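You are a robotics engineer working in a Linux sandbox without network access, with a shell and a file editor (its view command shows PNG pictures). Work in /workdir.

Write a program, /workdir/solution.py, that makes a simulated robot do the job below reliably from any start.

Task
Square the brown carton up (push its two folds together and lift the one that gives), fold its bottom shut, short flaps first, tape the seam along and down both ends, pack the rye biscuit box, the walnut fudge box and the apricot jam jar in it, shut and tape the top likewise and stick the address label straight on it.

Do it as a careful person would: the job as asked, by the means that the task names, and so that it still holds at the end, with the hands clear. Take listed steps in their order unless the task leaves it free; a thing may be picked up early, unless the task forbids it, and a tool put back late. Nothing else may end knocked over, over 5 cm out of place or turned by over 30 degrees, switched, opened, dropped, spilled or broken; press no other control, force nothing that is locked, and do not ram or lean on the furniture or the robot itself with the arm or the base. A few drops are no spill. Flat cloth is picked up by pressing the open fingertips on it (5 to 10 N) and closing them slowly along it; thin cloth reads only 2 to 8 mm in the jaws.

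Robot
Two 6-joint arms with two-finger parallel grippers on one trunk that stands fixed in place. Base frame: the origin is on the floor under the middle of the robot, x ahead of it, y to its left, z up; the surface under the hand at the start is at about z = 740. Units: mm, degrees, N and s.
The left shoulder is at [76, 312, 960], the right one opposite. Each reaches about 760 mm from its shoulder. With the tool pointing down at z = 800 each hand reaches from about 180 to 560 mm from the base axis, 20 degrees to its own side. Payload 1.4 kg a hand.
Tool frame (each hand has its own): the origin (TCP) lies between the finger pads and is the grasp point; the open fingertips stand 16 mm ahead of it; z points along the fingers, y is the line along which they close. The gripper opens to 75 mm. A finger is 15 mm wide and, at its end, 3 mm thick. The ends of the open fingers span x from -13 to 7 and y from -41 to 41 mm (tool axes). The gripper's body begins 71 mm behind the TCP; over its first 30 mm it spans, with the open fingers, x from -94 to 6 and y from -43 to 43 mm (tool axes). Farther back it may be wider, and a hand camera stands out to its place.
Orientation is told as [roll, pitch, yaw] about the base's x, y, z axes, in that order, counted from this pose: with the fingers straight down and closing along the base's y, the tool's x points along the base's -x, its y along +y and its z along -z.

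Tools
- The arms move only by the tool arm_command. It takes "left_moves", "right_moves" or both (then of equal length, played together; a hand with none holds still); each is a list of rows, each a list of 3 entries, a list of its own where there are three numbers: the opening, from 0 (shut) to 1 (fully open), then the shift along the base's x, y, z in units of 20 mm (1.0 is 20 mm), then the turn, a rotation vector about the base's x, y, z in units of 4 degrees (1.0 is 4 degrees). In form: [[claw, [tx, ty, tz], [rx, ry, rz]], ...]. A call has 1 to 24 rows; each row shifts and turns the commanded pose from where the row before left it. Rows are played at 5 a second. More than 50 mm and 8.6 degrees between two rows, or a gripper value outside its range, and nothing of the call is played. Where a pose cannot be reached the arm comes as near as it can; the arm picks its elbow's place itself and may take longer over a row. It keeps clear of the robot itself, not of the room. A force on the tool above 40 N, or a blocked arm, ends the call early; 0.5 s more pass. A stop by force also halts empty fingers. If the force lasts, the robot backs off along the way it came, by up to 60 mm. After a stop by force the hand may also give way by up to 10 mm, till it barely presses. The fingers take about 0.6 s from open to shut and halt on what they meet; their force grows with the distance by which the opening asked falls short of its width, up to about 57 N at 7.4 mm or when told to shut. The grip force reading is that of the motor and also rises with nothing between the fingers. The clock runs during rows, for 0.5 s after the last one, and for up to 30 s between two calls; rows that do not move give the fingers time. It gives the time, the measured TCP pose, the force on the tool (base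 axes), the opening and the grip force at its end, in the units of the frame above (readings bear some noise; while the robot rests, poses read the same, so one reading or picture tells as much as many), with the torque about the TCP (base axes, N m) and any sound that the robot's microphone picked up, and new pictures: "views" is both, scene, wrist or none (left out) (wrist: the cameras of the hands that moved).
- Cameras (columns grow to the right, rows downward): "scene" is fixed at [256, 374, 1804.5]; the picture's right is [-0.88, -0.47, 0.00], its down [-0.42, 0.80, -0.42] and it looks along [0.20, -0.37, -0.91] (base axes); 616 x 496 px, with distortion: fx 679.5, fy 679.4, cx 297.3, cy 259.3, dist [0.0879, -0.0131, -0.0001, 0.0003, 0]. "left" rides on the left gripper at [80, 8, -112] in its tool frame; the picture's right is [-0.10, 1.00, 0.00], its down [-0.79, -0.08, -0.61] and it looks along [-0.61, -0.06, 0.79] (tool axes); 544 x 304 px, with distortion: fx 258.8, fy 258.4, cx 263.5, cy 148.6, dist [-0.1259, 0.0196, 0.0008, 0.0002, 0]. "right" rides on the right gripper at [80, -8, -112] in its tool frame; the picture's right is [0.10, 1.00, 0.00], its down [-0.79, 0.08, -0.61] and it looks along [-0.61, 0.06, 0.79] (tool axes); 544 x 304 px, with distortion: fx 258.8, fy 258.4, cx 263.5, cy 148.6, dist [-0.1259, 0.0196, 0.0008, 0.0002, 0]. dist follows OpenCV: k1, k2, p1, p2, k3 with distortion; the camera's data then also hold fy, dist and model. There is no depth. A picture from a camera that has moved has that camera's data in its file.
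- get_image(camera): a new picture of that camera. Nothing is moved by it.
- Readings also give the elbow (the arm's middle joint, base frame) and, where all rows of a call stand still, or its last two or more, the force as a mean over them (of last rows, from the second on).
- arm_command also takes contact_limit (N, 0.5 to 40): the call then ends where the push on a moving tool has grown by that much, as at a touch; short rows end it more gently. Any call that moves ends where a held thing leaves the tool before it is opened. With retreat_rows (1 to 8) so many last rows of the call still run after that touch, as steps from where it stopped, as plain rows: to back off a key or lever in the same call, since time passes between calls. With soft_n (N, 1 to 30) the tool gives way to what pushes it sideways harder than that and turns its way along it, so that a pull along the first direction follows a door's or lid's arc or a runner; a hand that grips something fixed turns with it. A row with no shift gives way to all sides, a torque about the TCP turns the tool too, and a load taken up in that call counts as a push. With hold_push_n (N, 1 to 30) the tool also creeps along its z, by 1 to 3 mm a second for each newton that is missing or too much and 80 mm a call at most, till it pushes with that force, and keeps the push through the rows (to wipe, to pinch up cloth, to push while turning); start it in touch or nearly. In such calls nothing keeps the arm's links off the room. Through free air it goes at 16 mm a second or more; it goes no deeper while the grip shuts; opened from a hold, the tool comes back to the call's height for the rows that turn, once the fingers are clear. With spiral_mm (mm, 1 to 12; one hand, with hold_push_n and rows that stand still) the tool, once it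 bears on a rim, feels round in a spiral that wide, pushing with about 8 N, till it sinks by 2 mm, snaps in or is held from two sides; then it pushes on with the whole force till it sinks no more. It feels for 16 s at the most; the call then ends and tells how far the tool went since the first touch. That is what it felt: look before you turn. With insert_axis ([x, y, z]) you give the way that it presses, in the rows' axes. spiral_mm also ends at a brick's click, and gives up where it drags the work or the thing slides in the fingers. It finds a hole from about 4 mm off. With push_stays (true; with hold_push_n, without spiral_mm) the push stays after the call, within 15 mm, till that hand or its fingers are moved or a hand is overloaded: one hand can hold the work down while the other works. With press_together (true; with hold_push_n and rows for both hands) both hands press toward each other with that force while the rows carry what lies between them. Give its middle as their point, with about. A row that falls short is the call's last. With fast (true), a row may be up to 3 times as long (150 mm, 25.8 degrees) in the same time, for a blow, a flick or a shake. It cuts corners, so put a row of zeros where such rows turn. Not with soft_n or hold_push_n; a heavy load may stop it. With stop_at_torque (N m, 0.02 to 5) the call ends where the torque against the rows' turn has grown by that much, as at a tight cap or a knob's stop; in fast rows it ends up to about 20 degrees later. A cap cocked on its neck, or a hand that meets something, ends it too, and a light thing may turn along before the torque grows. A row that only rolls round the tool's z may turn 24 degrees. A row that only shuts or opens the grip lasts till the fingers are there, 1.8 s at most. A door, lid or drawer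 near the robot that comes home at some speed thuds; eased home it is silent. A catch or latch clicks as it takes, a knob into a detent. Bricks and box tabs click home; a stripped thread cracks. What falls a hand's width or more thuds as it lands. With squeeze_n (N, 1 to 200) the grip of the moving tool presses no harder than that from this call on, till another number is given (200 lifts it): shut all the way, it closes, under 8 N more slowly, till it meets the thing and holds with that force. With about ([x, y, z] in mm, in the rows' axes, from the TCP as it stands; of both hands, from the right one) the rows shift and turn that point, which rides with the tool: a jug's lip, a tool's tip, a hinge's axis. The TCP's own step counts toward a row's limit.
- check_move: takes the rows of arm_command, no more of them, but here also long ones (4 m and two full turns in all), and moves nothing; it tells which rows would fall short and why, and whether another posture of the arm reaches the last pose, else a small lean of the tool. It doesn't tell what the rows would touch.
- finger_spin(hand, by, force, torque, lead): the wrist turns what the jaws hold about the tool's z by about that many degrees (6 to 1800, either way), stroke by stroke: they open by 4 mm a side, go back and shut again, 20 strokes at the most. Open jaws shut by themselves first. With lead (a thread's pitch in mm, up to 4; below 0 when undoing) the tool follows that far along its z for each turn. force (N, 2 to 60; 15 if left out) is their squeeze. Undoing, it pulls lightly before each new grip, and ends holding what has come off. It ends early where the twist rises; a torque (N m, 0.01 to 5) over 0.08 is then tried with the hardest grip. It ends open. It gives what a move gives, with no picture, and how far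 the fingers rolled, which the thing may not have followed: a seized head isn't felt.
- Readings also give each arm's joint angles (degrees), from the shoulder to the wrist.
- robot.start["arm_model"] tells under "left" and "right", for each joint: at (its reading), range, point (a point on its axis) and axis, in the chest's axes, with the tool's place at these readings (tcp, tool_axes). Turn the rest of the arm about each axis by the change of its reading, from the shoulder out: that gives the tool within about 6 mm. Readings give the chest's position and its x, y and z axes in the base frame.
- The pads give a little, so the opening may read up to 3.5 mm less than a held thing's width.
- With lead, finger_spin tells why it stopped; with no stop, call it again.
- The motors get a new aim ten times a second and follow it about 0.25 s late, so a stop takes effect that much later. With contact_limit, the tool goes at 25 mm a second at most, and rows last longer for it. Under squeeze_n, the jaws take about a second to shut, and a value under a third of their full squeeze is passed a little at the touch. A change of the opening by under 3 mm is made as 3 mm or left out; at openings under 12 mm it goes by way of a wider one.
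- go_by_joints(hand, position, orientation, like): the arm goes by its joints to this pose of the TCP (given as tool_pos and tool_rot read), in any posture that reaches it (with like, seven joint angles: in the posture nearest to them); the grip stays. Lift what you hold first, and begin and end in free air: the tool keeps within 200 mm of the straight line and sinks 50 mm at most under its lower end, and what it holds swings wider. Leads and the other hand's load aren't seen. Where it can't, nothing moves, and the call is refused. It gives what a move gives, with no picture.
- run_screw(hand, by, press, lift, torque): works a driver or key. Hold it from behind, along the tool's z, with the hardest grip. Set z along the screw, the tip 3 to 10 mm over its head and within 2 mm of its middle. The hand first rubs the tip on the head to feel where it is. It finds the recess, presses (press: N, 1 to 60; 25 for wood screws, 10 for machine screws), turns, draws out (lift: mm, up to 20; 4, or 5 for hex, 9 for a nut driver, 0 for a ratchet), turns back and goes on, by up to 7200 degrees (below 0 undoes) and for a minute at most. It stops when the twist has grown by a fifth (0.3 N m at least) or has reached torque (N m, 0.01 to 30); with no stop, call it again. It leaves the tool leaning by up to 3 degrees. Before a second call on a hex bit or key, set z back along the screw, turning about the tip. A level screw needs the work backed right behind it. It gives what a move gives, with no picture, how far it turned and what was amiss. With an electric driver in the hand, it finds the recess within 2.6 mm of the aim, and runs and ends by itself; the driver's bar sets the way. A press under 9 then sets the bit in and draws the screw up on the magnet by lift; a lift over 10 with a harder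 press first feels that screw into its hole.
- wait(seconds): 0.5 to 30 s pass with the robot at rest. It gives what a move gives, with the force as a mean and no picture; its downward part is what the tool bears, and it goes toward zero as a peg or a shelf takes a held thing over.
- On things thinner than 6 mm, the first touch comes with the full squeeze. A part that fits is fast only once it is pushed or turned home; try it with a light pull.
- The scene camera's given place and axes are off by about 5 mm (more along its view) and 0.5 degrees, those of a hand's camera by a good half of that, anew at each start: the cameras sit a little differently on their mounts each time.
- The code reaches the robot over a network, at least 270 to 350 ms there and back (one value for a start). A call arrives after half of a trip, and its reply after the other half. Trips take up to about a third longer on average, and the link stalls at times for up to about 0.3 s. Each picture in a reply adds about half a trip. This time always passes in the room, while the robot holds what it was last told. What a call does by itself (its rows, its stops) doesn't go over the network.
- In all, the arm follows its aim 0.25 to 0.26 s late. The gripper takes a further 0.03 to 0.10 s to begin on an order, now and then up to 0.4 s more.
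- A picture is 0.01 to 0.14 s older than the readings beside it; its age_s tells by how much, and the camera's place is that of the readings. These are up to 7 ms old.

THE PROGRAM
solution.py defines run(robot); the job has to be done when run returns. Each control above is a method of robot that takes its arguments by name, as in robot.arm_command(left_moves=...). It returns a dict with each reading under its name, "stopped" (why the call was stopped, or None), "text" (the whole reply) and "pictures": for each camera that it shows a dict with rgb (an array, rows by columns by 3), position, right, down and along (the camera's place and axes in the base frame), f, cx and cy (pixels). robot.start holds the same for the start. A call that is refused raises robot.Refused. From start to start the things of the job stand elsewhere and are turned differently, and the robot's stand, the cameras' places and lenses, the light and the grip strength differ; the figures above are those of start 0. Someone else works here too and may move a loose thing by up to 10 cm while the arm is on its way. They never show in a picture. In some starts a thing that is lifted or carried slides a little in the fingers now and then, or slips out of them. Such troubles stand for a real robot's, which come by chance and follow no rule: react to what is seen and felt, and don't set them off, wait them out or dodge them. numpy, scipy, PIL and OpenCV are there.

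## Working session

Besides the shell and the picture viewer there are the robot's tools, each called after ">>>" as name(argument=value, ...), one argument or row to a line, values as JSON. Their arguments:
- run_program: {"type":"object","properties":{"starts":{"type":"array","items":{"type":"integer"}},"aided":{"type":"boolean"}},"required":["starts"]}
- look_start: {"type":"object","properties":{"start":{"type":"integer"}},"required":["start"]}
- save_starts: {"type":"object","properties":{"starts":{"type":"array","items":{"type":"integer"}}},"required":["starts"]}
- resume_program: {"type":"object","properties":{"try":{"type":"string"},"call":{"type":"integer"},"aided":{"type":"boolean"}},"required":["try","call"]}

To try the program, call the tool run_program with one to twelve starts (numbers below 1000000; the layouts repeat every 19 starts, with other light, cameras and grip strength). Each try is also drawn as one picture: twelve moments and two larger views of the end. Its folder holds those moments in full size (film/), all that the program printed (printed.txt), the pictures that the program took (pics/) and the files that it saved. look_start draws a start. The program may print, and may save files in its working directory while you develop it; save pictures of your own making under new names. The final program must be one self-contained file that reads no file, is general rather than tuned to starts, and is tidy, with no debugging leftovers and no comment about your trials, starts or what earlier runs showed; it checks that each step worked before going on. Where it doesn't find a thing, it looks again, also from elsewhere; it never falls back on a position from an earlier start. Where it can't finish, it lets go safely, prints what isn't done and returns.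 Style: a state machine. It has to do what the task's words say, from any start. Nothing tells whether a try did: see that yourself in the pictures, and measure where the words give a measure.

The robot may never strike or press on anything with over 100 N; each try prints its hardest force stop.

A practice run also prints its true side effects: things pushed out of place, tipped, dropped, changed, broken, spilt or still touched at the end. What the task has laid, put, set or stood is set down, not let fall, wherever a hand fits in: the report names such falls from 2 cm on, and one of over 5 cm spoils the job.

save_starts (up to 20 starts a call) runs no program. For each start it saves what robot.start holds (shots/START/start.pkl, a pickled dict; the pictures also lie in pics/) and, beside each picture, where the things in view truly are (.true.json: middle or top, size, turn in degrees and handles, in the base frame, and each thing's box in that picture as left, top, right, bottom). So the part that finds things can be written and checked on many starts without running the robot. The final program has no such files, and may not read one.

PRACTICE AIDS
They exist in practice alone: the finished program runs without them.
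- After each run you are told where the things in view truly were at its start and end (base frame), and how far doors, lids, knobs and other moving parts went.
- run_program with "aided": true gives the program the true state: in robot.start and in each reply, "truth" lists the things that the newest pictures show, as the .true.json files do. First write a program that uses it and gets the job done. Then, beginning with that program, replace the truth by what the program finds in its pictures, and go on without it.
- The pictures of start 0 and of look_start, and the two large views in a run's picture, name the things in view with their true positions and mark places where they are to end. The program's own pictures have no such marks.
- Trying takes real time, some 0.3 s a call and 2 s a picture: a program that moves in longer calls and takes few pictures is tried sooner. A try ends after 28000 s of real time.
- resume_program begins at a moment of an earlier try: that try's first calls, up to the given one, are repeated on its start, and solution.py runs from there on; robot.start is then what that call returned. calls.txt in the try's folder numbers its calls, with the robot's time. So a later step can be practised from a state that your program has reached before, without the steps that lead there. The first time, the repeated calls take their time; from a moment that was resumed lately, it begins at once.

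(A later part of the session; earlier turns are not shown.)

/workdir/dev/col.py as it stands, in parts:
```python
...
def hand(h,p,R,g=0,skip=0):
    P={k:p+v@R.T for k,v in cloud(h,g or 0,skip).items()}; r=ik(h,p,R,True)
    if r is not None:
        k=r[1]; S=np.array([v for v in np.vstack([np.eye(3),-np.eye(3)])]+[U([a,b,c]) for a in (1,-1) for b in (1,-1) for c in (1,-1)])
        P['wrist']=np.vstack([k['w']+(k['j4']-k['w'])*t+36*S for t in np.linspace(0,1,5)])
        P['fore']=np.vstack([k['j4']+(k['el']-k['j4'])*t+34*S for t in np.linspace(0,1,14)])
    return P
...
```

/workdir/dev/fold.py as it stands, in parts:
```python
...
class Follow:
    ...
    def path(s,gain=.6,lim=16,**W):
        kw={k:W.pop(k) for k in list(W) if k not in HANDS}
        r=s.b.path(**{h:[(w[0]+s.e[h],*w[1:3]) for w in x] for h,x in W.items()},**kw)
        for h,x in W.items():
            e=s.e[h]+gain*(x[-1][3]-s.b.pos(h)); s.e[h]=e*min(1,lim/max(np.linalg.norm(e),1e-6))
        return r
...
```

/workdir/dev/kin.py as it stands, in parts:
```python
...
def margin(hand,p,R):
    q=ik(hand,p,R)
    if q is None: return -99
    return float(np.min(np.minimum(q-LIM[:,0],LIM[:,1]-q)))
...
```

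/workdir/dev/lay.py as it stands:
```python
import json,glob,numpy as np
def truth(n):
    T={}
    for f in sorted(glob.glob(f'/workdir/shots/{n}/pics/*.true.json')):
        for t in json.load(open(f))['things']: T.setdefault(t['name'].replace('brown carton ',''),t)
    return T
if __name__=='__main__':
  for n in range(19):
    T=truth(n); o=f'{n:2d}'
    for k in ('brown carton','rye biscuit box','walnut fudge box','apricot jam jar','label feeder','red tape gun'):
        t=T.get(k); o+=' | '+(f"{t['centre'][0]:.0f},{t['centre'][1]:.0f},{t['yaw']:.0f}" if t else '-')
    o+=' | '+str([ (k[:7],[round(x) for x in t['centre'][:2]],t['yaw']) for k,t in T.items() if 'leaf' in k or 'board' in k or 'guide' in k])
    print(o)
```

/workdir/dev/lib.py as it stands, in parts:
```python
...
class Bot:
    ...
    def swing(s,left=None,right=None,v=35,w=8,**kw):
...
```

```bash
cd /workdir; for r in 012 016 019 020 032 033 034 038 046; do echo "#### $r"; cat runs/${r}_start7/solution.py; tail -1 runs/${r}_start7/calls.txt; done
```

```text
#### 012
import sys; sys.path.insert(0,'/workdir/dev')
from lib import *
def run(robot):
    b=Bot(robot); b.verb=25; D=rpy(0,0,0)
    b.go(left=(V(359,90,830),D,0),right=(V(359,-190,830),D,0))
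    b.go(left=(V(359,90,757),D),right=(V(359,-190,761),D),v=10); b.show()
    b.go(left=(V(335,60,757),D),right=(V(335,-220,761),D),v=8); b.show()
    b.go(left=(V(335,60,830),D),right=(V(335,-220,830),D)); b.img(); b.angles()
    c=V(*b.T['brown carton']['centre']); Y0=c[1]-25
    RL=rpy(-33,0,0); RR=rpy(24,0,0); x=c[0]-15
    tip=lambda t,R: t-R@V(0,0,16)+V(0,Y0,0)
    tl=V(x,140,742); tr=V(x,-240,742)
    b.go(left=(tip(tl+V(0,0,60),RL),RL,0),right=(tip(tr+V(0,0,60),RR),RR,0))
    z={'left':741,'right':742}
    def pose(f,th):
        t=np.radians(th)
        a=V(x,127-f*.15,z['left']+1); c=V(x,-77-150*np.cos(t)+f*.15,z['right']+2+150*np.sin(t)-max(0,th-20)*.2)
        return loaded('left',tip(a,RL),RL,V(0,-f,-f*.15),a+V(0,Y0,0)),loaded('right',tip(c,RR),RR,V(0,f,0),c+V(0,Y0,0))
    def push(L):
        P=[pose(*x) for x in L]; b.path(left=[p[0] for p in P],right=[p[1] for p in P],v=7,w=3); b.img(); b.show(L[-1]); b.angles()
    b.go(left=(tip(V(x,136,742),RL),RL),right=(tip(V(x,-236,749),RR),RR),v=12); b.show()
    push([(0,2),(10,2)])
    push([(12,5),(12,10),(10,15),(6,22)])
    push([(4,30),(3,45),(2,60)])
    push([(1,75),(1,90)])
    def rel(tag,y=-190):
        p=b.cmd['right'][0]
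        b.mv('right',V(x,y+Y0,p[2]),v=8); b.img(); b.angles(tag+' released'); b.wait(10); b.img(); b.angles('10 s')
    push([(0,100)])
    rel('100')
21 44.2 s get_image
#### 016
import sys; sys.path.insert(0,'/workdir/dev')
from lib import *
def run(robot):
    b=Bot(robot); b.verb=25; D=rpy(0,0,0)
    RL=rpy(-33,0,0); RR=rpy(24,0,0); x=334
    tip=lambda t,R: t-R@V(0,0,16)
    b.show()
    def pose(y1,th,low=12,ins=0):
        t=np.radians(th); u=V(0,-np.cos(t),np.sin(t)); n=V(0,-np.sin(t),-np.cos(t))
        return (tip(V(x,y1+3,748),RL),RL),(tip(V(x,y1-200,742)+u*(150-low)+n*(3-ins),RR),RR)
    b.mv('right',V(x-10,-240,900)); b.mv('left',*pose(112,48)[0])
    b.mv('right',pose(112,48)[1][0]+V(0,-20,0),RR,v=15)
    P=[pose(112-(th-48)/42*120,th) for th in range(48,91,6)]
    b.path(left=[p[0] for p in P],right=[p[1] for p in P],v=8); b.img(); b.show(); b.angles()
    RL2=rpy(-55,0,0)
    b.mv('left',tip(V(x,-5,748),RL2),RL2)
    for th in (100,110,120):
        b.mv('right',*pose(-8,th)[1],v=6); b.img(); b.show(th); b.angles()
33 63.3 s get_image
#### 019
import sys; sys.path.insert(0,'/workdir/dev')
from lib import *
def run(robot):
    b=Bot(robot); b.verb=25; D=rpy(0,0,0)
    RL=rpy(-33,0,0); RR=rpy(24,0,0); x=340; G=44
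    tip=lambda t,R: t-R@V(0,0,16)
    def pose(y1,th,dz=0):
        t=np.radians(th); c=V(x,y1-200-150*np.cos(t),745+150*np.sin(t)) # top of fold 2
        low=V(0,-3-12/np.tan(t)*0+12*np.cos(t)/np.sin(t),-12+dz)
        return (tip(V(x,y1+3,748),RL),RL),(c+low-RR@V(0,-G/2,16),RR,G/75)
    b.mv('right',V(x-10,-240,900)); b.mv('left',*pose(112,48)[0])
    b.mv('right',pose(112,48)[1][0]+V(0,-10,30),RR,G/75,v=15);b.mv('right',pose(112,48)[1][0]+V(0,-10,0),v=15)
    P=[pose(112-(th-48)/42*120,th) for th in range(48,91,6)]
    b.path(left=[p[0] for p in P],right=[p[1] for p in P],v=8); b.img(); b.show(); b.angles()
    b.mv('right',*pose(-8,100)[1],v=6); b.img(); b.show(); b.angles()
    b.mv('right',*pose(-8,100,-8)[1],v=6); b.img(); b.show(); b.angles()
    b.by('left',V(0,110,50),v=15); b.mv('left',V(x,280,900),D); b.img(); b.angles('left away')
    for top in (130,140,150):
        b.path(right=[pose(-8,t,-8)[1] for t in np.arange(100,top+1,5)],v=8); b.img(); b.show(top,'right'); b.angles()
        b.path(right=[pose(-8,t,-4)[1] for t in range(top,99,-5)],v=8); b.img(); b.angles('back')
        b.path(right=[pose(-8,t,0)[1] for t in range(100,74,-5)],v=8); b.img(); b.angles('back')
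        b.path(right=[pose(-8,t,-8)[1] for t in range(75,101,5)],v=8);
55 114.6 s arm_command
#### 020
import sys; sys.path.insert(0,'/workdir/dev')
from lib import *
def run(robot):
    b=Bot(robot); b.verb=25; D=rpy(0,0,0)
    RL=rpy(-33,0,0); RR=rpy(24,0,0); x=340; G=44; b.grip['right']=G/75
    tip=lambda t,R: t-R@V(0,0,16)
    def pose(th,dz=0,y1=-8):
        t=np.radians(th); c=V(x,y1-200-150*np.cos(t),745+150*np.sin(t)) # top of fold 2
        low=V(0,-3+12*np.cos(t)/np.sin(t),-12+dz)
        return (c+low-RR@V(0,-G/2,16),RR,G/75)
    b.img(); b.angles()
    lo=100
    for hold in (0,0,20,0):
        b.path(right=[pose(t,-8) for t in np.arange(lo,136,5)],v=8); b.img(); b.show(hold,'right'); b.angles()
        if hold: b.wait(hold)
        b.path(right=[pose(t,0) for t in range(135,99,-5)]+[pose(t,3) for t in range(100,69,-5)],v=8); b.img(); b.angles('back')
        b.wait(5); b.img(); b.angles('5 s')
        lo=int(b.T['right wall']['now'])
        b.path(right=[pose(t,3) for t in range(70,lo+1,5)]+[pose(lo+3,-8)],v=8);
68 174.4 s arm_command
#### 032
import sys; sys.path.insert(0,'/workdir/dev')
from pinch import *
def run(robot):
    b=Bot(robot); b.verb=200
    b.show(); b.img(); b.angles()
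    H=V(298,-139,893)
    b.by('right',V(0,-25,10),v=10); b.by('right',V(0,0,80))
    p,R=hold(H,0,45,-1)
    b.swing(right=(V(215,-139,975),R,1)) if margin('right',V(215,-139,975),R)>0 else print(ik('right',V(215,-139,975),R))
    b.mv('right',V(222,-139,918)); b.img(); b.angles()
    b.mv('right',V(245,-139,895),v=10); b.mv('right',p,v=10); b.img(); b.angles()
    b.mv('right',g=.5); b.mv('right',g=.25); b.jaw('right',0); b.show(); b.img(); b.angles()
    b.mv('right',*hold(V(320,-120,950),0,60,-1),v=15); b.img(); b.angles()
    b.mv('right',*hold(V(330,-100,1010),0,70,-1),v=15); b.img(); b.angles(); b.show()
    print(b.T['brown carton'],b.T['back bottom flap'])
59 108.0 s get_image
#### 033
import sys; sys.path.insert(0,'/workdir/dev')
from pinch import *
def run(robot):
    b=Bot(robot); b.verb=200; b.grip['right']=0
    az=45; d=rot(Z,az)@X; C=V(430,-20,0); P=C-75*d+V(0,0,740)
    b.mv('right',*hold(P+V(0,0,262)-5*d,az,70,-1),v=15,w=4); b.img(); b.angles(); print(b.T['back bottom flap']['pivot'])
    for ps,a in ((55,72),(65,75),(75,78),(85,80),(92,80)):
        s,c=np.sin(np.radians(ps)),np.cos(np.radians(ps))
        H=P+d*(-181*c+152*s)+Z*(181*s+152*max(c,0)+4)
        print(H,ik('right',*hold(H,az,a,-1)))
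        b.mv('right',*hold(H,az,a,-1),v=8); b.img(); b.angles(); print(b.T['back bottom flap']['pivot'])
    b.jaw('right',.5); b.by('right',V(0,0,55)-10*d); b.img(); b.angles()
67 119.4 s get_image
#### 034
import sys; sys.path.insert(0,'/workdir/dev')
from pinch import *
def run(robot):
    b=Bot(robot); b.verb=200; b.grip['right']=0
    az=45; d=rot(Z,az)@X
    p=b.pos('right'); R=hold(p,az,74,-1)[1]
    b.mv('right',p+d*20-Z*14,R,v=6); b.img(); b.angles(); print(b.T['back bottom flap']['pivot'])
    b.jaw('right',.6); b.img(); b.angles()
    b.mv('right',b.cmd['right'][0]-R[:,2]*50,hold(p,az,62,-1)[1],v=15); b.img(); b.angles()
    b.swing(right=(V(330,-300,1000),rpy(0,-20,0))); b.img(); b.angles()
    for k in ('front','back','left','right'): print(k,b.T.get(k+' bottom flap'))
75 131.8 s get_image
#### 038
import sys; sys.path.insert(0,'/workdir/dev')
from srch import *
def run(robot):
    b=Bot(robot); b.verb=200; b.grip['right']=0
    b.mv('right',*hold_(V(410,-10,945),0,76),v=12,w=4); b.img(); b.angles()
    p,R=b.cmd['right']
    b.mv('right',p+X*15-Z*20,R,v=6); b.img(); b.angles()
    b.jaw('right',.6)
    b.mv('right',b.cmd['right'][0]-R[:,2]*50,hold_(p,0,62)[1],v=15)
    b.swing(right=(V(330,-300,1000),rpy(0,-20,0))); b.img(); b.angles()
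    C,a,th=box(b); print(C,a,th); C[2]=918
    N={'left':a,'right':-a}; H={h:C+101*N[h] for h in HANDS}
    def P(h,a,off=7,r=58): return tip(arc(H[h],N[h],a,r,off),fork(N[h],np.interp(a,[0,60,125],[50,40,15]),1),1)
    for h in HANDS:
        for A in (0,60,125): print(h,A,ik(h,*P(h,A)[:2]))
    b.swing(left=P('left',0,50),right=P('right',0,50)); b.go(right=P('right',0,25),left=P('left',0,25)); b.img()
    b.go(right=P('right',0),left=P('left',0),v=5); b.img(); b.angles()
    for a0,a1 in ((0,15),(15,30),(30,60),(60,90),(90,110),(110,125)):
        b.path(**{h:[P(h,a) for a in np.arange(a0,a1+1,5)] for h in HANDS},v=10); b.show(a1); b.img(); b.angles()
    b.path(**{h:[P(h,a) for a in np.arange(125,20,-15)] for h in HANDS}); b.go(**{h:P(h,0,25) for h in HANDS}); b.img(); b.angles()
def hold_(H,az,a):
    from pinch import hold
    return hold(H,az,a,-1)
95 158.0 s get_image
#### 046
import sys; sys.path.insert(0,'/workdir/dev')
from srch import *
from pinch import hold
def run(robot):
    b=Bot(robot); b.verb=200
    H=V(420,23,922)
    b.swing(left=(V(330,280,1010),rpy(0,-20,0)))
    d=rot(Z,15)@X; R=hold(H,15,72,-1)[1]; p=H+Z*55+d*2
    b.swing(right=(V(370,-100,1050),hold(H,15,55,-1)[1],.8)); b.swing(right=(p+Z*45-d*8,hold(H,15,64,-1)[1],.8)); b.mv('right',p,R,v=10); b.mv('right',g=.3); b.jaw('right',0); b.img(); b.angles(); b.show()
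    C=V(425,-20,922)
    b.mv('right',C+70*rot(Z,60)@X+Z*53,hold(H,60,74,-1)[1],v=10,w=3); b.img(); b.angles()
    b.jaw('right',.6); p,R=b.cmd['right']; b.mv('right',p-R[:,2]*50,hold(H,60,58,-1)[1],v=15); b.swing(right=(V(330,-280,1030),rpy(0,-30,0),0))
    b.img(); b.angles(); C,a,th=box(b); d=rot(Z,-90)@a; print(C,a,th)
    N={'left':d,'right':-d}; H={h:C+77*N[h] for h in HANDS}
    def P(h,A,off=3,r=54):
        n=N[h]; t=-a; R=lean(-Z-n*np.tan(np.radians(np.interp(A,[0,30,90],[55,50,35])))+(.6 if h=='left' else .2)*t)
        return tip(arc(H[h],n,A,r,off),R,0)
    for h in HANDS:
        for A in (0,60,90): print(h,A,ik(h,*P(h,A)[:2]))
    b.swing(left=P('left',0,40),right=P('right',0,35)); b.go(right=P('right',0,20),left=P('left',0,20))
    b.go(right=P('right',0),left=P('left',0),v=5); b.img(); b.angles()
    for a0,a1 in ((0,15),(15,30),(30,45),(45,60),(60,80),(80,95)):
        b.path(**{h:[P(h,a) for a in np.arange(a0,a1+1,5)] for h in HANDS},v=10); b.show(a1); b.img(); b.angles()
127 207.3 s get_image
```

```bash
cd /workdir; for r in 056 059 061 062 063 068 069 070 072 073 076 078 080 081; do echo "#### $r"; cat runs/${r}_start7/solution.py; done; python3 dev/lay.py
```

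```text
#### 056
import sys; sys.path.insert(0,'/workdir/dev')
from col import *
def run(robot):
    b=Bot(robot); b.verb=200
    C,a,d,T=where(b); C[2]=922
    RH=frame(dirn(T+180,42),y=d); Hd=lambda z,s=75:tip(C+a*s+Z*z,RH,1)
    b.by('right',Z*10-d*12,v=8); b.by('right',-a*40,v=10); b.by('right',-Z*18,v=6); b.go(left=(b.pos('left')+Z*10+a*10,None,0),v=8); b.go(left=(Hd(14,80)[0]+d*22,RH,0),v=10); b.go(left=Hd(14,80),v=6); b.go(left=Hd(-6),v=5); b.show(); where(b)
    b.by('right',Z*60-d*40); b.swing(right=(V(300,-472,880),D,.7)); C,a,d,T=where(b); C[2]=922
    b.mv('right',V(300,-472,768),v=12); b.jaw('right',0)
    c=V(424,-447,0); b.by('right',V(0,0,20),v=10)
    b.path(right=[(c+rot(Z,x)@(V(300,-472,788)-c),rot(Z,x)@D) for x in range(0,56,5)]); b.by('right',V(0,0,-20),v=6); b.jaw('right',.7); b.by('right',V(0,0,90)); b.img(); g=b.T['red tape gun']
    Rg=rot(Z,g['yaw']); o=V(*g['centre'])+Rg@V(141.5,-50.5,0)
    R=Rg@rot(Z,-180)@D; p=o+Rg@V(-175,33.5,-5)
    b.path(right=[(p+V(0,0,90),Rg@rot(Z,x)@D) for x in (-60,-120,-180)],w=8)
    b.mv('right',p,v=12); b.jaw('right',0); b.by('right',V(0,0,170),v=15)
    W=tool(a,C-a*150+Z*30,0); b.swing(right=W); b.img('left'); b.show(); print(where(b),b.T['red tape gun'],b.last['right_tool_rot'],to_rpy(W[1]))
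#### 059
import sys; sys.path.insert(0,'/workdir/dev')
from col import *
def run(robot):
    b=Bot(robot); b.verb=200; b.grip['right']=0; b.grip['left']=1
    C,a,d,T=where(b); C[2]=922; g=Gun(b,C,a); b.S.update(C=C,a=a)
    g.learn(-135,-50,0); print(g.e,rv(g.dR))
    g.run([(-116,-50,0,0,0),(-116,-50,0,7,0),(-116,-25,0,6,2),(-116,0,0,5,2),(-112,25,0,2,1),(-95,28,0,2,0),(-85,15,0,2,-6),(-50,14,0,2,-8),(-15,14,0,2,-8)])
    b.img('left')
#### 061
import sys; sys.path.insert(0,'/workdir/dev')
from col import *
def run(robot):
    b=Bot(robot); b.verb=200
    C,a=b.S['C'],b.S['a']; g=Gun(b,C,a); d=g.d
    b.by('left',Z*90+a*10,v=10); b.by('left',a*30+Z*10+d*20); b.sync('left')
    R=frame(U(-Z-d*.7-a*.36),x=a); t=lambda z:tip(C+a*20+d*55+Z*z,R,0)
    b.path(left=[(b.pos('left')+d*50,R,0),t(40)]); e=t(40)[0]-b.pos('left'); print(e)
    b.go(left=(t(8)[0]+e,R),v=8); b.show()
    p,Rr=strained('left',t(3)[0],R,[(-14*Z,C+a*20+d*55)]); b.go(left=(p+e,Rr,0),v=5,w=2); b.show(); g.st('hold2'); b.img('left')
    g.run([(20,14,15,1,-7),(55,14,35,1,-7),(85,14,55,1,-6),(104,14,65,0,-3),(120,6,70,0,0),(118,-12,70,-3,0),(116,-30,70,-5,0),(116,-52,70,-5,0)])
    b.img('left')
    g.run([(116,-52,55,-4,0),(117,-52,45,-3,0),(118,-52,35,-3,0),(120,-52,25,-3,0)])
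#### 062
import sys; sys.path.insert(0,'/workdir/dev')
from col import *
def run(robot):
    b=Bot(robot); b.verb=200
    C,a=b.S['C'],b.S['a']; g=Gun(b,C,a); d=g.d
    g.run([(135,-5,70),(135,-30,70),(116,-35,70,-4,0),(116,-65,70,-5,0)])
    b.img('left')
    g.run([(116,-62,58,-4,0),(117,-60,48,-3,0),(118,-58,38,-3,0),(120,-56,28,-3,0),(124,-56,18,-3,0)])
    g.run([(170,-50,30)])
#### 063
import sys; sys.path.insert(0,'/workdir/dev')
from col import *
def run(robot):
    b=Bot(robot); b.verb=200
    C,a=b.S['C'],b.S['a']; g=Gun(b,C,a); d=g.d
    b.go(right=g.pose(170,60,20)); b.by('left',Z*60+d*40); b.go(right=g.pose(60,90,0,o=-60))
    g0=V(386,-455,769); o=g0+V(141.5,-50.5,0); c=V(424,-447,0); Rg=rot(Z,55); o=c+Rg@(o-c)
    R=Rg@rot(Z,-180)@D; p=o+Rg@V(-175,33.5,-5)
    b.swing(right=(p+Z*170,R,0)); b.mv('right',p+Z*20,v=15); b.show(); b.mv('right',p+Z*2,v=6); b.show(); b.jaw('right',.7); b.by('right',Z*120); b.img(); print(b.T['red tape gun'])
    b.swing(right=lookat('right',C-a*200-d*120+Z*40,C-a*100-Z*30),left=lookat('left',C+a*190+d*100+Z*90,C+a*100-Z*30)); b.img('left'); b.img('right'); where(b)
#### 068
import sys; sys.path.insert(0,'/workdir/dev')
from col import *
def run(robot):
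    b=Bot(robot); b.verb=200
    C,a,d,T=where(b); C[2]=0; b.sync('right'); F=18
    def rep(tag):
        b.img(); c=V(*b.T['brown carton']['centre']); M=np.c_[np.cross(Z,d),d,Z]
        if 'inside' in b.fresh: u=(V(*b.T['inside']['top'])-c)@M; u='%.0f'%np.degrees(np.arctan2(u[0],-u[2]))+I(u)
        else: u=''
        print(b.n,tag,I(b.F('left')@M),I(b.F('right')@M),'span %.0f'%((b.pos('left')-b.pos('right'))@d),I((c-C)@M),u)
    C1=V(420,10,0); a1=az(150); d1=rot(Z,-90)@a1
    for G0,zh,G1,k in ((C+a*45+Z*860,945,C1-a1*29+Z*886,-1),(C1+a1*8+Z*843,900,C1+Z*836,-1)):
        up=lambda G,z:V(G[0],G[1],z)
        b.swing(**pivot(G0+Z*100,d,40,0)); b.go(**pivot(G0,d,25,0),v=15); e={h:b.cmd[h][0]-b.pos(h) for h in HANDS}
        E=lambda *x:{h:(w[0]+e[h],*w[1:]) for h,w in pivot(*x).items()}
        b.go(**E(G0,d,0,0),v=6); b.go(**E(G0,d,0,F),v=5,w=2); rep('grip')
        b.go(**E(up(G0,zh),d,0,F,.45),v=6); rep('up'); C,a,d=C1,a1,d1
        b.go(**E(up(G1+a*30,zh),d,0,F,.45),v=10); rep('moved')
        b.go(**E(G1,d,0,F),v=6); rep('down')
        b.go(**E(G1,d,0,0),v=8); b.go(**E(G1,d,25,0),v=8); rep('off')
    b.go(**E(up(G1,980),d,40,0)); b.img(); b.angles()
#### 069
import sys; sys.path.insert(0,'/workdir/dev')
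from col import *
def run(robot):
    b=Bot(robot); b.verb=200
    b.go(left=(b.cmd['left'][0]+V(0,100,40),None),right=(b.cmd['right'][0]+V(0,-100,40),None))
    b.swing(left=(V(330,480,960),D,1),right=(V(330,-330,1000),D,1))
    b.img(); b.angles()
    for k,t in b.T.items(): print(k,{a:c for a,c in t.items() if a not in('name','box')})
    b.img('left')
#### 070
import sys; sys.path.insert(0,'/workdir/dev')
from col import *
def inside(b):
    t=b.T['inside']; return V(*t['top'][:2],848),az(t['yaw'])
def run(robot):
    b=Bot(robot); b.verb=200; h='left'
    def rep(tag,nm):
        b.img(); C,a=inside(b); M=np.c_[a,rot(Z,-90)@a,Z]; t=b.T[nm]; C0=C*[1,1,0]
        print(b.n,tag,'tcp',I((b.pos(h)-C0)@M),'e',I((b.pos(h)-b.cmd[h][0])@M),'F',I(b.F(h)@M),'g %.0f'%b.gap(h),'thing',I((V(*t['centre'])-C0)@M),t['yaw'],t['tilt'],nm in b.fresh,'box',I(C),b.T['inside']['yaw'])
    for nm,L,o,tl in (('rye biscuit box',115,32,12),('walnut fudge box',105,-32,-12)):
        b.img(); C,a=inside(b); t=b.T[nm]; y=t['yaw']+180
        p,R=pickpose(t['centre'],y,80,L/2-15,768)
        b.swing(left=(p+Z*90,R,1)); e=b.cmd[h][0]-b.pos(h); b.mv(h,p+e+Z*40,v=15); e=b.cmd[h][0]-b.pos(h); b.mv(h,p+e,v=10)
        b.jaw(h,0,squeeze_n=30); b.wait(.5); rep('grip',nm); b.by(h,Z*100,v=15); rep('up',nm)
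        b.mv(h,V(*p[:2],975),frame(dirn(y,74),y=az(y+90)))
        b.swing(left=inpose(C,a,-5,0,985,72)); rep('over',nm); e=(b.cmd[h][0]-b.pos(h))
        for s,z,pit,k in ((-5,950,78,0),(-8,900,80,.3),(-12,860,80,.6),(-16,820,80,1),(-16,786,80,1)):
            p,R=inpose(C,a,s,o*k,z,pit,tl*k); b.mv(h,p+e,R,v=10); rep(str(z),nm)
        b.mv(h,g=(b.gap(h)+10)/75,hold=3); rep('open',nm)
        b.path(left=[(p+e,R) for p,R in [inpose(C,a,s,o*k,z,pit,tl*k) for s,z,pit,k in ((-16,820,80,1),(-12,860,80,.6),(-8,900,80,.3),(-5,950,78,0),(-5,985,72,0))]],v=15)
        b.swing(left=(V(330,400,960),D,1)); rep('out',nm); b.angles()
#### 072
import sys; sys.path.insert(0,'/workdir/dev')
from col import *
def inside(b):
    t=b.T['inside']; return V(*t['top'][:2],848),az(t['yaw'])
def run(robot):
    b=Bot(robot); b.verb=300; h='left'; b.strict=False
    def rep(tag,nm):
        b.img(); C,a=inside(b); M=np.c_[a,rot(Z,-90)@a,Z]; t=b.T[nm]; C0=C*[1,1,0]
        print(b.n,tag,'tcp',I((b.pos(h)-C0)@M),'e',I((b.pos(h)-b.cmd[h][0])@M),'F',I(b.F(h)@M),'g %.0f'%b.gap(h),'thing',I((V(*t['centre'])-C0)@M),t['yaw'],t['tilt'],nm in b.fresh,'box',I(C),b.T['inside']['yaw'])
    for nm,L,o,tl in (('rye biscuit box',115,27,12),('walnut fudge box',105,-37,-12),('apricot jam jar',20,0,0)):
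        for k in range(3):
            b.img(); C,a=inside(b); t=b.T[nm]; y=t['yaw']+180 if tl else -10; P=80 if tl else 52
            p,R=pickpose(t['centre'],y,P,L/2-15,768 if tl else 772)
            b.swing(left=(p+Z*90,R,1)); e=b.cmd[h][0]-b.pos(h); b.mv(h,p+e+Z*40,v=15); e=b.cmd[h][0]-b.pos(h); b.mv(h,p+e,v=10)
            b.jaw(h,0,squeeze_n=30); b.by(h,Z*100,v=15)
            if b.gap(h)>40 and not b.last['stopped']: break
            print('lost',b.last['text'][-400:]); b.jaw(h,1); b.swing(left=(V(330,400,960),D,1))
        b.mv(h,V(*p[:2],975),frame(dirn(y,min(P,74)),y=az(y+90)))
        W=((-5,985,72,0),(-5,950,78,0),(-8,900,80,.3),(-12,860,80,.6),(-16,820,80,1),(-16,784,80,1)) if tl else [(s,z,P,0) for s,z in ((-30,975),(-35,910),(-45,870),(-58,835),(-62,810),(-62,782))]
        W=[inpose(C,a,s,o*k,z,pit,tl*k) for s,z,pit,k in W]
        b.swing(left=W[0]); e=(b.cmd[h][0]-b.pos(h)); W=[(p+e,R) for p,R in W]
        if tl: b.path(left=W,v=12)
        else:
            for w in W: b.go(left=w,v=10); rep('',nm)
        b.mv(h,g=(b.gap(h)+10)/75,hold=3); rep('open',nm)
        b.path(left=W[::-1],v=15)
        b.swing(left=(V(330,400,960),D,1)); rep('out',nm); b.angles()
    b.wait(.5)
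#### 073
import sys; sys.path.insert(0,'/workdir/dev')
from col import *
def inside(b):
    t=b.T['inside']; return V(*t['top'][:2],848),az(t['yaw'])
def run(robot):
    b=Bot(robot); b.verb=300; h='left'; print(b.T['rye biscuit box']['centre'],b.T['walnut fudge box']['centre'])
    def rep(tag,nm):
        b.img(); C,a=inside(b); M=np.c_[a,rot(Z,-90)@a,Z]; t=b.T[nm]; C0=C*[1,1,0]
        print(b.n,tag,'tcp',I((b.pos(h)-C0)@M),'e',I((b.pos(h)-b.cmd[h][0])@M),'F',I(b.F(h)@M),'g %.0f'%b.gap(h),'thing',I((V(*t['centre'])-C0)@M),t['yaw'],t['tilt'],nm in b.fresh,'box',I(C),b.T['inside']['yaw'])
    for nm,L,o,tl in (('apricot jam jar',20,-6,0),):
        for k in range(3):
            b.img(); C,a=inside(b); t=b.T[nm]; y=t['yaw']+180 if tl else -10; P=80 if tl else 54
            p,R=pickpose(t['centre'],y,P,L/2-15,768 if tl else 772)
            b.swing(left=(p+Z*90,R,1)); e=b.cmd[h][0]-b.pos(h); b.mv(h,p+e+Z*40,v=15); e=b.cmd[h][0]-b.pos(h); b.mv(h,p+e,v=10)
            b.jaw(h,0,squeeze_n=30); b.by(h,Z*100,v=15)
            if b.gap(h)>40 and not b.last['stopped']: break
            print('lost',b.last['text'][-400:]); b.jaw(h,1); b.swing(left=(V(330,400,960),D,1))
        b.mv(h,V(*p[:2],975),frame(dirn(y,min(P,74)),y=az(y+90)))
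        W=((-5,985,72,0),(-5,950,78,0),(-8,900,80,.3),(-12,860,80,.6),(-16,820,80,1),(-16,784,80,1)) if tl else ((-40,975,60,1),(-42,930,60,1),(-62,905,60,1),(-64,860,59,1),(-64,820,55,1),(-64,781,53,1))
        W=[inpose(C,a,s,o*k,z,pit,tl*k) for s,z,pit,k in W]
        b.swing(left=W[0]); e=(b.cmd[h][0]-b.pos(h)); W=[(p+e,R) for p,R in W]
        if tl: b.path(left=W,v=12)
        else:
            for w in W: b.go(left=w,v=10); rep('',nm)
        b.mv(h,g=(b.gap(h)+10)/75,hold=3); rep('open',nm)
        b.path(left=W[::-1],v=15)
        b.swing(left=(V(330,400,960),D,1)); rep('out',nm); b.angles()
    b.wait(.5)
#### 076
import sys; sys.path.insert(0,'/workdir/dev')
from fold import *
def run(robot):
    b=Bot(robot); b.verb=200
    def see():
        b.img(); t=b.T['brown carton']; a=az(t['yaw']); return Box(V(*t['centre'][:2],848)+76*az(t['yaw']-90),t['yaw'])
    def rep(tag):
        n=see(); print(b.n,tag,*[I((b.pos(h)-k.C)@k.M)+'F'+I(b.F(h)@k.M) for h in HANDS],'box',I((n.C-k.C)@k.M),n.T-k.T,end=''); b.angles()
    k=see(); b.swing(**spread(k,1,-10,120)); b.go(**spread(k,1,-10,78),v=12); b.go(**spread(k,1,0,75),v=10); b.go(**spread(k,1,20,72,3.5),v=10); b.go(**spread(k,1,40,64,4),v=10); rep('spread')
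    b.go(**spread(k,1,-5,75),v=15); b.go(**spread(k,1,-5,125)); rep('spread')
    k=see(); L=pN(k,0,35); R=pF(k,0,25)
    b.swing(left=(L[0]+Z*70,L[1],0),right=(R[0]+Z*90,R[1],1)); b.go(left=L,right=R,v=15); rep('pre')
    b.go(left=pN(k,0,0),right=pF(k,0,0),v=6)
    for W in (((12,12),(25,25),(35,32)),((50,40),(65,48),(80,55),(97,62)),((97,75),(97,90))):
        b.path(left=[pN(k,A,0) for A,_ in W],right=[pF(k,B,0) for _,B in W],v=8); rep(str(W[-1]))
    b.go(left=pN(k,95,0,r=42),right=pFork(k,-6,10,(0,0,-5)),v=6); rep('fork')
    L=pN(k,90,25,r=20,ff=0); b.go(left=L,right=pFork(k,-8,0,(0,0,-12)),v=8); rep('fork2')
    L2=pL(k,-10,30); b.path(left=[(k.at(140,20,60),L[1]),(k.at(150,110,80),L2[1]),L2],v=20); rep('preL')
    b.go(left=pL(k,0,0),v=6)
    for W in ((12,25),(40,55),(70,90)):
        b.path(left=[pL(k,A,0) for A in W],right=[pFork(k,-8,0,(0,3*np.cos(np.radians(W[-1])),-12))],v=8); rep('L%d'%W[-1])
    b.go(left=pL(k,90,0,F=(0,0,-13)),v=6); rep('anchor')
    R=pR(k,-10,30); b.path(right=[pFork(k,40),(k.at(-10,-60,115),RF(k,0,55)),(k.at(0,-135,100),R[1],0),R],v=20); rep('preR')
    b.go(right=pR(k,0,0),v=6)
    for W in ((12,25),(40,55),(70,90)):
        b.path(right=[pR(k,A,0) for A in W],left=[pL(k,90,0,F=(0,-3*np.cos(np.radians(W[-1])),-13))],v=8); rep('R%d'%W[-1])
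    b.go(right=pR(k,90,0,F=(0,0,-6)),v=6)
    b.path(left=[pL(k,60,0,ff=0),pL(k,35,12,ff=0),pHold(k,75,o=15,s=90),pHold(k,45,o=5)],v=15); rep('prehold')
    b.path(left=[pHold(k,20,8),pHold(k,2,16)],v=8); rep('hold')
    b.by('right',Z*70-k.d*40); b.swing(right=(V(330,-400,960),D,1)); rep('held'); b.img('left'); b.wait(.5)
#### 078
import sys; sys.path.insert(0,'/workdir/dev')
from fold import *
def run(robot):
    b=Bot(robot); b.verb=200
    def see():
        b.img(); t=b.T['brown carton']; a=az(t['yaw']); return Box(V(*t['centre'][:2],848)+76*az(t['yaw']-90),t['yaw'])
    def rep(tag):
        n=see(); print(b.n,tag,*[I((b.pos(h)-k.C)@k.M)+'F'+I(b.F(h)@k.M) for h in HANDS],'box',I((n.C-k.C)@k.M),n.T-k.T,*[f"{c}{b.T[x+' top flap']['now']:.0f}" for c,x in zip('NFLR',('right','left','back','front')) if x+' top flap' in b.fresh])
        if np.linalg.norm(n.C-k.C)>28: raise SystemExit
    k=see(); L=pN(k,0,30); R=pF(k,0,22); S=Follow(b)
    b.swing(left=(L[0]+Z*80,pN(k,60)[1],0),right=(R[0]+Z*90,R[1],1)); S.path(left=[L],right=[R],v=15); rep('pre')
    S.path(left=[pN(k,0,0)],right=[pF(k,0,0)],v=6)
    for W in (((7,7),(14,14)),((22,22),(30,30)),((40,35),(50,40)),((65,48),(80,55),(97,62)),((97,75),(97,90))):
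        S.path(left=[pN(k,A,0) for A,_ in W],right=[pF(k,B,0) for _,B in W],v=8); rep(str(W[-1]))
    S.path(left=[pN(k,95,0,r=40)],right=[pFork(k,-6,10,(0,0,-6))],v=6); rep('fork')
    L=pN(k,90,25,r=15,ff=0); b.go(left=L,right=pFork(k,-8,0,(0,0,-14)),v=8); rep('fork2')
    L2=pL(k,-13,25); b.path(left=[(k.at(150,20,60),L[1]),(k.at(160,120,80),L2[1]),L2],v=20); rep('preL'); S=Follow(b)
    S.path(left=[pL(k,-13,0)],v=6)
    for W in ((0,12),(25,40),(55,70),(90,)):
        b.go(right=pFork(k,-8,0,(0,3*np.cos(np.radians(W[-1])),-14))); S.path(left=[pL(k,A,0) for A in W],v=8); rep('L%d'%W[-1])
    b.go(left=pL(k,90,0,F=(0,0,-13)),v=6); rep('anchor'); k=see()
    R=pR(k,-12,25); b.path(right=[pFork(k,40),(k.at(-10,-60,115),RF(k,0,55)),(k.at(0,-150,110),pR(k,60)[1],0),R],v=20); rep('preR')
    S.path(right=[pR(k,-12,0)],v=6)
    for W in ((0,12),(25,40),(55,70),(90,)):
        b.go(left=pL(k,90,0,F=(0,-3*np.cos(np.radians(W[-1])),-13))); S.path(right=[pR(k,A,0) for A in W],v=8); rep('R%d'%W[-1])
    b.go(right=pR(k,90,0,F=(0,0,-6)),v=6)
    b.path(left=[pL(k,60,0,ff=0),pL(k,35,12,ff=0),pHold(k,75,o=15,s=90),pHold(k,45,o=5)],v=15); rep('prehold')
    b.path(left=[pHold(k,20,8),pHold(k,2,18)],v=8); rep('hold')
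    b.by('right',Z*90-k.d*40); b.swing(right=(V(330,-400,960),D,1)); rep('held'); b.img('left'); b.wait(.5)
#### 080
import sys; sys.path.insert(0,'/workdir/dev')
from fold import *
def run(robot):
    b=Bot(robot); b.verb=200; E=Dev(b); k=E.k; rep=E.rep; pit=30; S=Follow(b)
    P=lambda A,**kw:pPinch(k,A,pit,**kw)
    sR=lambda A:np.interp(A,[20,45,70,90],[48,35,12,0])
    b.path(left=[(k.at(150,40,70),None,.6),P(-8,back=55,g=.6)],v=20)
    S.path(left=[P(-8,g=.6,dz=0)],v=10); b.jaw('left',0); print(b.gap('left'))
    for W in ((0,10,20),(30,40,46)):
        S.path(left=[P(A) for A in W],v=8,w=4)
    rep('L46')
    R=pR(k,-12,25,s=48); b.path(right=[pFork(k,40),(k.at(0,-70,115),RF(k,0,55)),(k.at(25,-150,110),pR(k,60)[1],0),R],v=20); rep('preR')
    b.path(left=[P(A) for A in (55,62,70)],v=8,w=4); rep('L70')
    b.path(left=[P(A) for A in (55,40)],v=8,w=4); b.jaw('left',.3); b.go(left=P(40,back=40,g=.3),v=20); rep('released')
    k=E.k=E.see(); S=Follow(b)
    L=pL(k,35,25,ff=0)
    b.path(left=[(k.at(130,60,90),L[1],0),(L[0]+k.a*30+Z*15,L[1],0)],v=20); S.path(left=[L],right=[pR(k,-10,15,s=48,ff=0)],v=12); rep('preL')
    S.path(left=[pL(k,38,0,ff=0)],right=[pR(k,-8,0,s=48,ff=0)],v=6); rep('touch')
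    for W in ((50,60),(75,90)):
        S.path(left=[pL(k,A,0,ff=.7) for A in W],right=[pR(k,0,0,s=48,ff=0,F=(0,2,0))],v=8); rep('L%d'%W[-1])
    b.go(left=pL(k,90,0,ff=0,F=(0,0,-20)),v=6); rep('anchor')
    for W in ((0,12),(25,40),(55,70),(88,)):
        b.go(left=pL(k,90,0,ff=0,F=(0,-3*np.cos(np.radians(W[-1])),-20))); S.path(right=[pR(k,A,0,s=sR(A),ff=np.interp(A,[50,90],[1,.5])) for A in W],v=8); rep('R%d'%W[-1])
    b.go(right=pR(k,90,0,s=0,F=(0,0,-6)),v=6); rep('press')
    b.path(left=[pL(k,80,0,ff=0),pHold(k,14,o=8,g=.4),pHold(k,12)],v=8); rep('prehold')
    b.path(left=[pHold(k,2,18)],v=6); rep('hold')
    b.by('right',Z*90-k.d*40); b.swing(right=(V(330,-400,960),D,1)); rep('held'); b.img('left'); b.wait(.5)
#### 081
import sys; sys.path.insert(0,'/workdir/dev')
from fold import *
def run(robot):
    b=Bot(robot); b.verb=200; E=Dev(b); k=E.k; rep=E.rep
    g=b.T['red tape gun']; Rg=rot(Z,g['yaw']); o=V(*g['centre'])+Rg@V(141.5,-50.5,0)
    R=Rg@rot(Z,-180)@D; p=o+Rg@V(-175,33.5,-5)
    b.swing(right=(p+Z*90,R,.7)); b.mv('right',p,v=12); b.jaw('right',0,squeeze_n=200); b.by('right',V(0,0,170),v=15)
    b.swing(right=tool(k.a,k.at(-150,0,30),0)); b.S.update(C=k.C,a=k.a,ge=np.zeros(3),gR=np.eye(3)); g=Gun(b,k.C,k.a); a=k.a; d=k.d; C=k.C
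    g.learn(-140,-45,0); print(g.e@k.M,rv(g.dR)@k.M)
    g.run([(-116,-50,0,0,0),(-116,-50,0,7,0),(-116,-25,0,6,2),(-116,0,0,5,2),(-112,25,0,2,1),(-95,28,0,2,0),(-85,15,0,2,-6),(-50,14,0,2,-8),(-15,14,0,2,-8)])
    b.img('left')
    b.by('left',Z*90+a*10,v=10); b.by('left',a*30+Z*10+d*20); b.sync('left')
    R=frame(U(-Z-d*.7-a*.36),x=a); t=lambda z:tip(C+a*20+d*55+Z*z,R,0)
    b.path(left=[(b.pos('left')+d*50,R,0),t(40)]); e=t(40)[0]-b.pos('left'); print(e)
    b.go(left=(t(8)[0]+e,R),v=8); b.show()
    p,Rr=strained('left',t(3)[0],R,[(-14*Z,C+a*20+d*55)]); b.go(left=(p+e,Rr,0),v=5,w=2); b.show(); g.st('hold2')
    g.run([(20,14,15,1,-7),(55,14,35,1,-7),(85,14,55,1,-6),(104,14,65,0,-3),(135,-5,70),(135,-30,70),(116,-35,70,-4,0),(116,-65,70,-5,0),(116,-62,58,-4,0),(117,-60,48,-3,0),(118,-58,38,-3,0),(120,-56,30,-3,0),(170,-50,30)])
    b.go(right=g.pose(170,60,20)); b.by('left',Z*60+d*40); b.go(right=g.pose(60,90,0,o=-60))
    Rg=rot(Z,54); R=Rg@rot(Z,-180)@D; p=o+Rg@V(-175,33.5,-5)
    b.swing(right=(p+Z*170,R,0)); b.mv('right',p+Z*20,v=15); b.mv('right',p+Z*2,v=6); b.show(); b.jaw('right',.7); b.by('right',Z*120)
    b.swing(right=lookat('right',C-a*200-d*120+Z*60,C-a*100-Z*30),left=lookat('left',C+a*190+d*100+Z*110,C+a*100-Z*30)); b.img('left'); b.img('right'); b.swing(left=(V(330,400,960),D,1),right=(V(330,-400,980),D,1)); b.img(); b.wait(.5)
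 0 | 464,-26,-94 | 474,175,-97 | 352,171,-72 | 603,167,-63 | 621,-355,-83 | 463,-523,8 | []
 1 | - | 361,370,61 | 221,379,-113 | 464,309,-80 | 419,-216,-92 | 320,-387,-2 | [('parcel ', [653, 90], -90.0)]
 2 | 382,147,-86 | 450,390,-90 | 356,426,100 | 545,380,-90 | 565,-170,-90 | 436,-305,0 | []
 3 | 370,34,-107 | 405,309,-98 | 267,320,-115 | 531,243,-63 | 495,-244,-79 | 379,-414,8 | []
 4 | 410,197,-85 | 388,397,87 | 269,373,120 | 472,416,-69 | 471,-148,-90 | - | [('parcel ', [691, 33], -95.0)]
 5 | 350,81,-110 | 416,293,-73 | 315,315,-76 | 513,317,-59 | 469,-258,-82 | - | [('parcel ', [660, 48], -91.0)]
 6 | 398,174,-99 | 452,360,74 | 319,391,123 | 542,354,-88 | 547,-137,-96 | 428,-324,13 | []
 7 | 359,25,-90 | 400,240,-90 | 305,212,-80 | 495,230,-90 | 515,-320,-90 | 386,-455,0 | []
 8 | 323,127,-85 | 366,346,100 | 228,386,-2 | 466,367,-105 | 459,-219,-90 | - | [('parcel ', [639, 38], -90.0)]
 9 | 470,184,-83 | 464,438,-89 | 321,403,153 | 556,411,-73 | 556,-129,-99 | 462,-321,9 | []
10 | 456,53,-81 | 533,267,78 | 399,279,48 | 632,267,-95 | 616,-241,-77 | 459,-447,2 | []
11 | - | 400,340,-90 | 268,397,-117 | 495,330,-90 | 515,-220,-90 | 386,-355,0 | [('parcel ', [705, 30], -90.0)]
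12 | 476,146,-64 | 523,358,-103 | 379,365,-123 | 616,320,-95 | 577,-191,-116 | - | []
13 | - | 400,317,-94 | 278,333,22 | 496,276,-70 | 521,-252,-92 | 375,-438,-9 | [('parcel ', [684, 47], -90.0)]
14 | 344,83,-83 | 333,250,-179 | 223,294,-80 | 456,313,-113 | 431,-244,-87 | - | [('parcel ', [669, -6], -94.0)]
15 | - | 504,308,-102 | 378,300,173 | 596,356,-113 | - | - | []
16 | 361,63,-112 | 380,315,-87 | 277,370,43 | 477,349,-60 | 478,-192,-97 | - | []
17 | - | 431,424,-55 | 281,378,2 | 532,348,-98 | 512,-160,-89 | 418,-348,-13 | []
18 | 353,165,-87 | 407,386,-98 | 280,408,-69 | 518,412,-79 | 478,-141,-92 | - | [('parcel ', [673, 76], -95.0)]
```

View /workdir/start0/pics/000_scene.png

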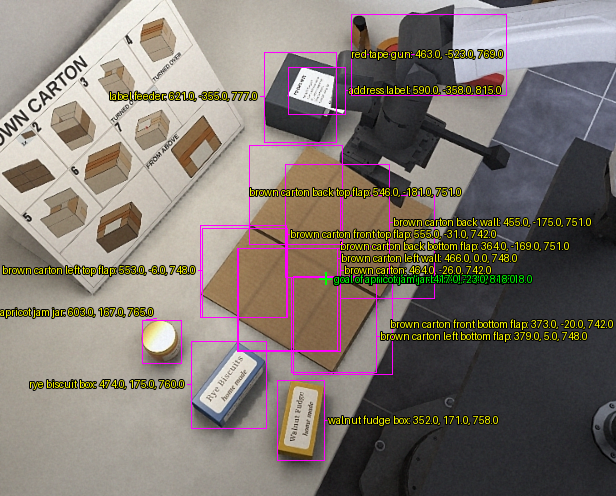

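```bash
cd /workdir; cat > solution.py <<'E'
import sys; sys.path.insert(0,'/workdir/dev')
from fold import *
def pose(h,eye,target,r):
    s=SIDE[h]; cp=V(80,8*s,-112); al=U(V(-.61,-.06*s,.79)); rt=V(-.1*s,1,0); rt=U(rt-al*(rt@al)); C=np.c_[rt,np.cross(al,rt),al]
    d=U(V(*target)-eye); x=U(rot(d,r)@np.cross(d,Z+.01)); R=np.c_[x,np.cross(d,x),d]@C.T; return eye-R@cp,R
def run(robot):
    b=Bot(robot); b.verb=100; rng=np.random.default_rng(1); out=[]
    park={'left':(V(300,560,1000),D,1),'right':(V(300,-520,1020),D,1)}
    b.swing(**park); b.img(); b.img('left'); b.img('right'); c=V(*b.T['brown carton']['centre'])
    for h in HANDS:
        n=0
        while n<16:
            t=c+V(30,SIDE[h]*130-60,0)+rng.normal(size=3)*[30,30,0]
            eye=t+V(rng.uniform(-220,120),rng.uniform(-220,220),rng.uniform(230,350)); p,R=pose(h,eye,t,rng.uniform(0,360))
            if margin(h,p,R)<8: continue
            qa,qb=ik(h,*b.cmd[h]),ik(h,p,R); ok=True
            for u in np.linspace(0,1,12):
                P=np.vstack(list(hand(h,*fk(h,qa+(qb-qa)*u)[:2],1).values()))
                if P[:,2].min()<860 or P[:,0].max()>c[0]+260 or (P[P[:,0]<170][:,2]<900).any() or P[:,0].min()<70 or (P[:,1]*SIDE[h]).min()<-230: ok=False;break
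            if not ok: continue
            b.swing(**{h:(p,R,1)}); pic=b.img(h); n+=1
            out.append(dict(h=h,pic=pic,p=b.pos(h),R=b.ori(h),q=b.last[h+'_joint angles'],qa=qa,qb=qb))
        b.swing(**{h:park[h]})
    pickle.dump((out,b.T),open('cal.pkl','wb'))
E
```

```text
(no output)
```

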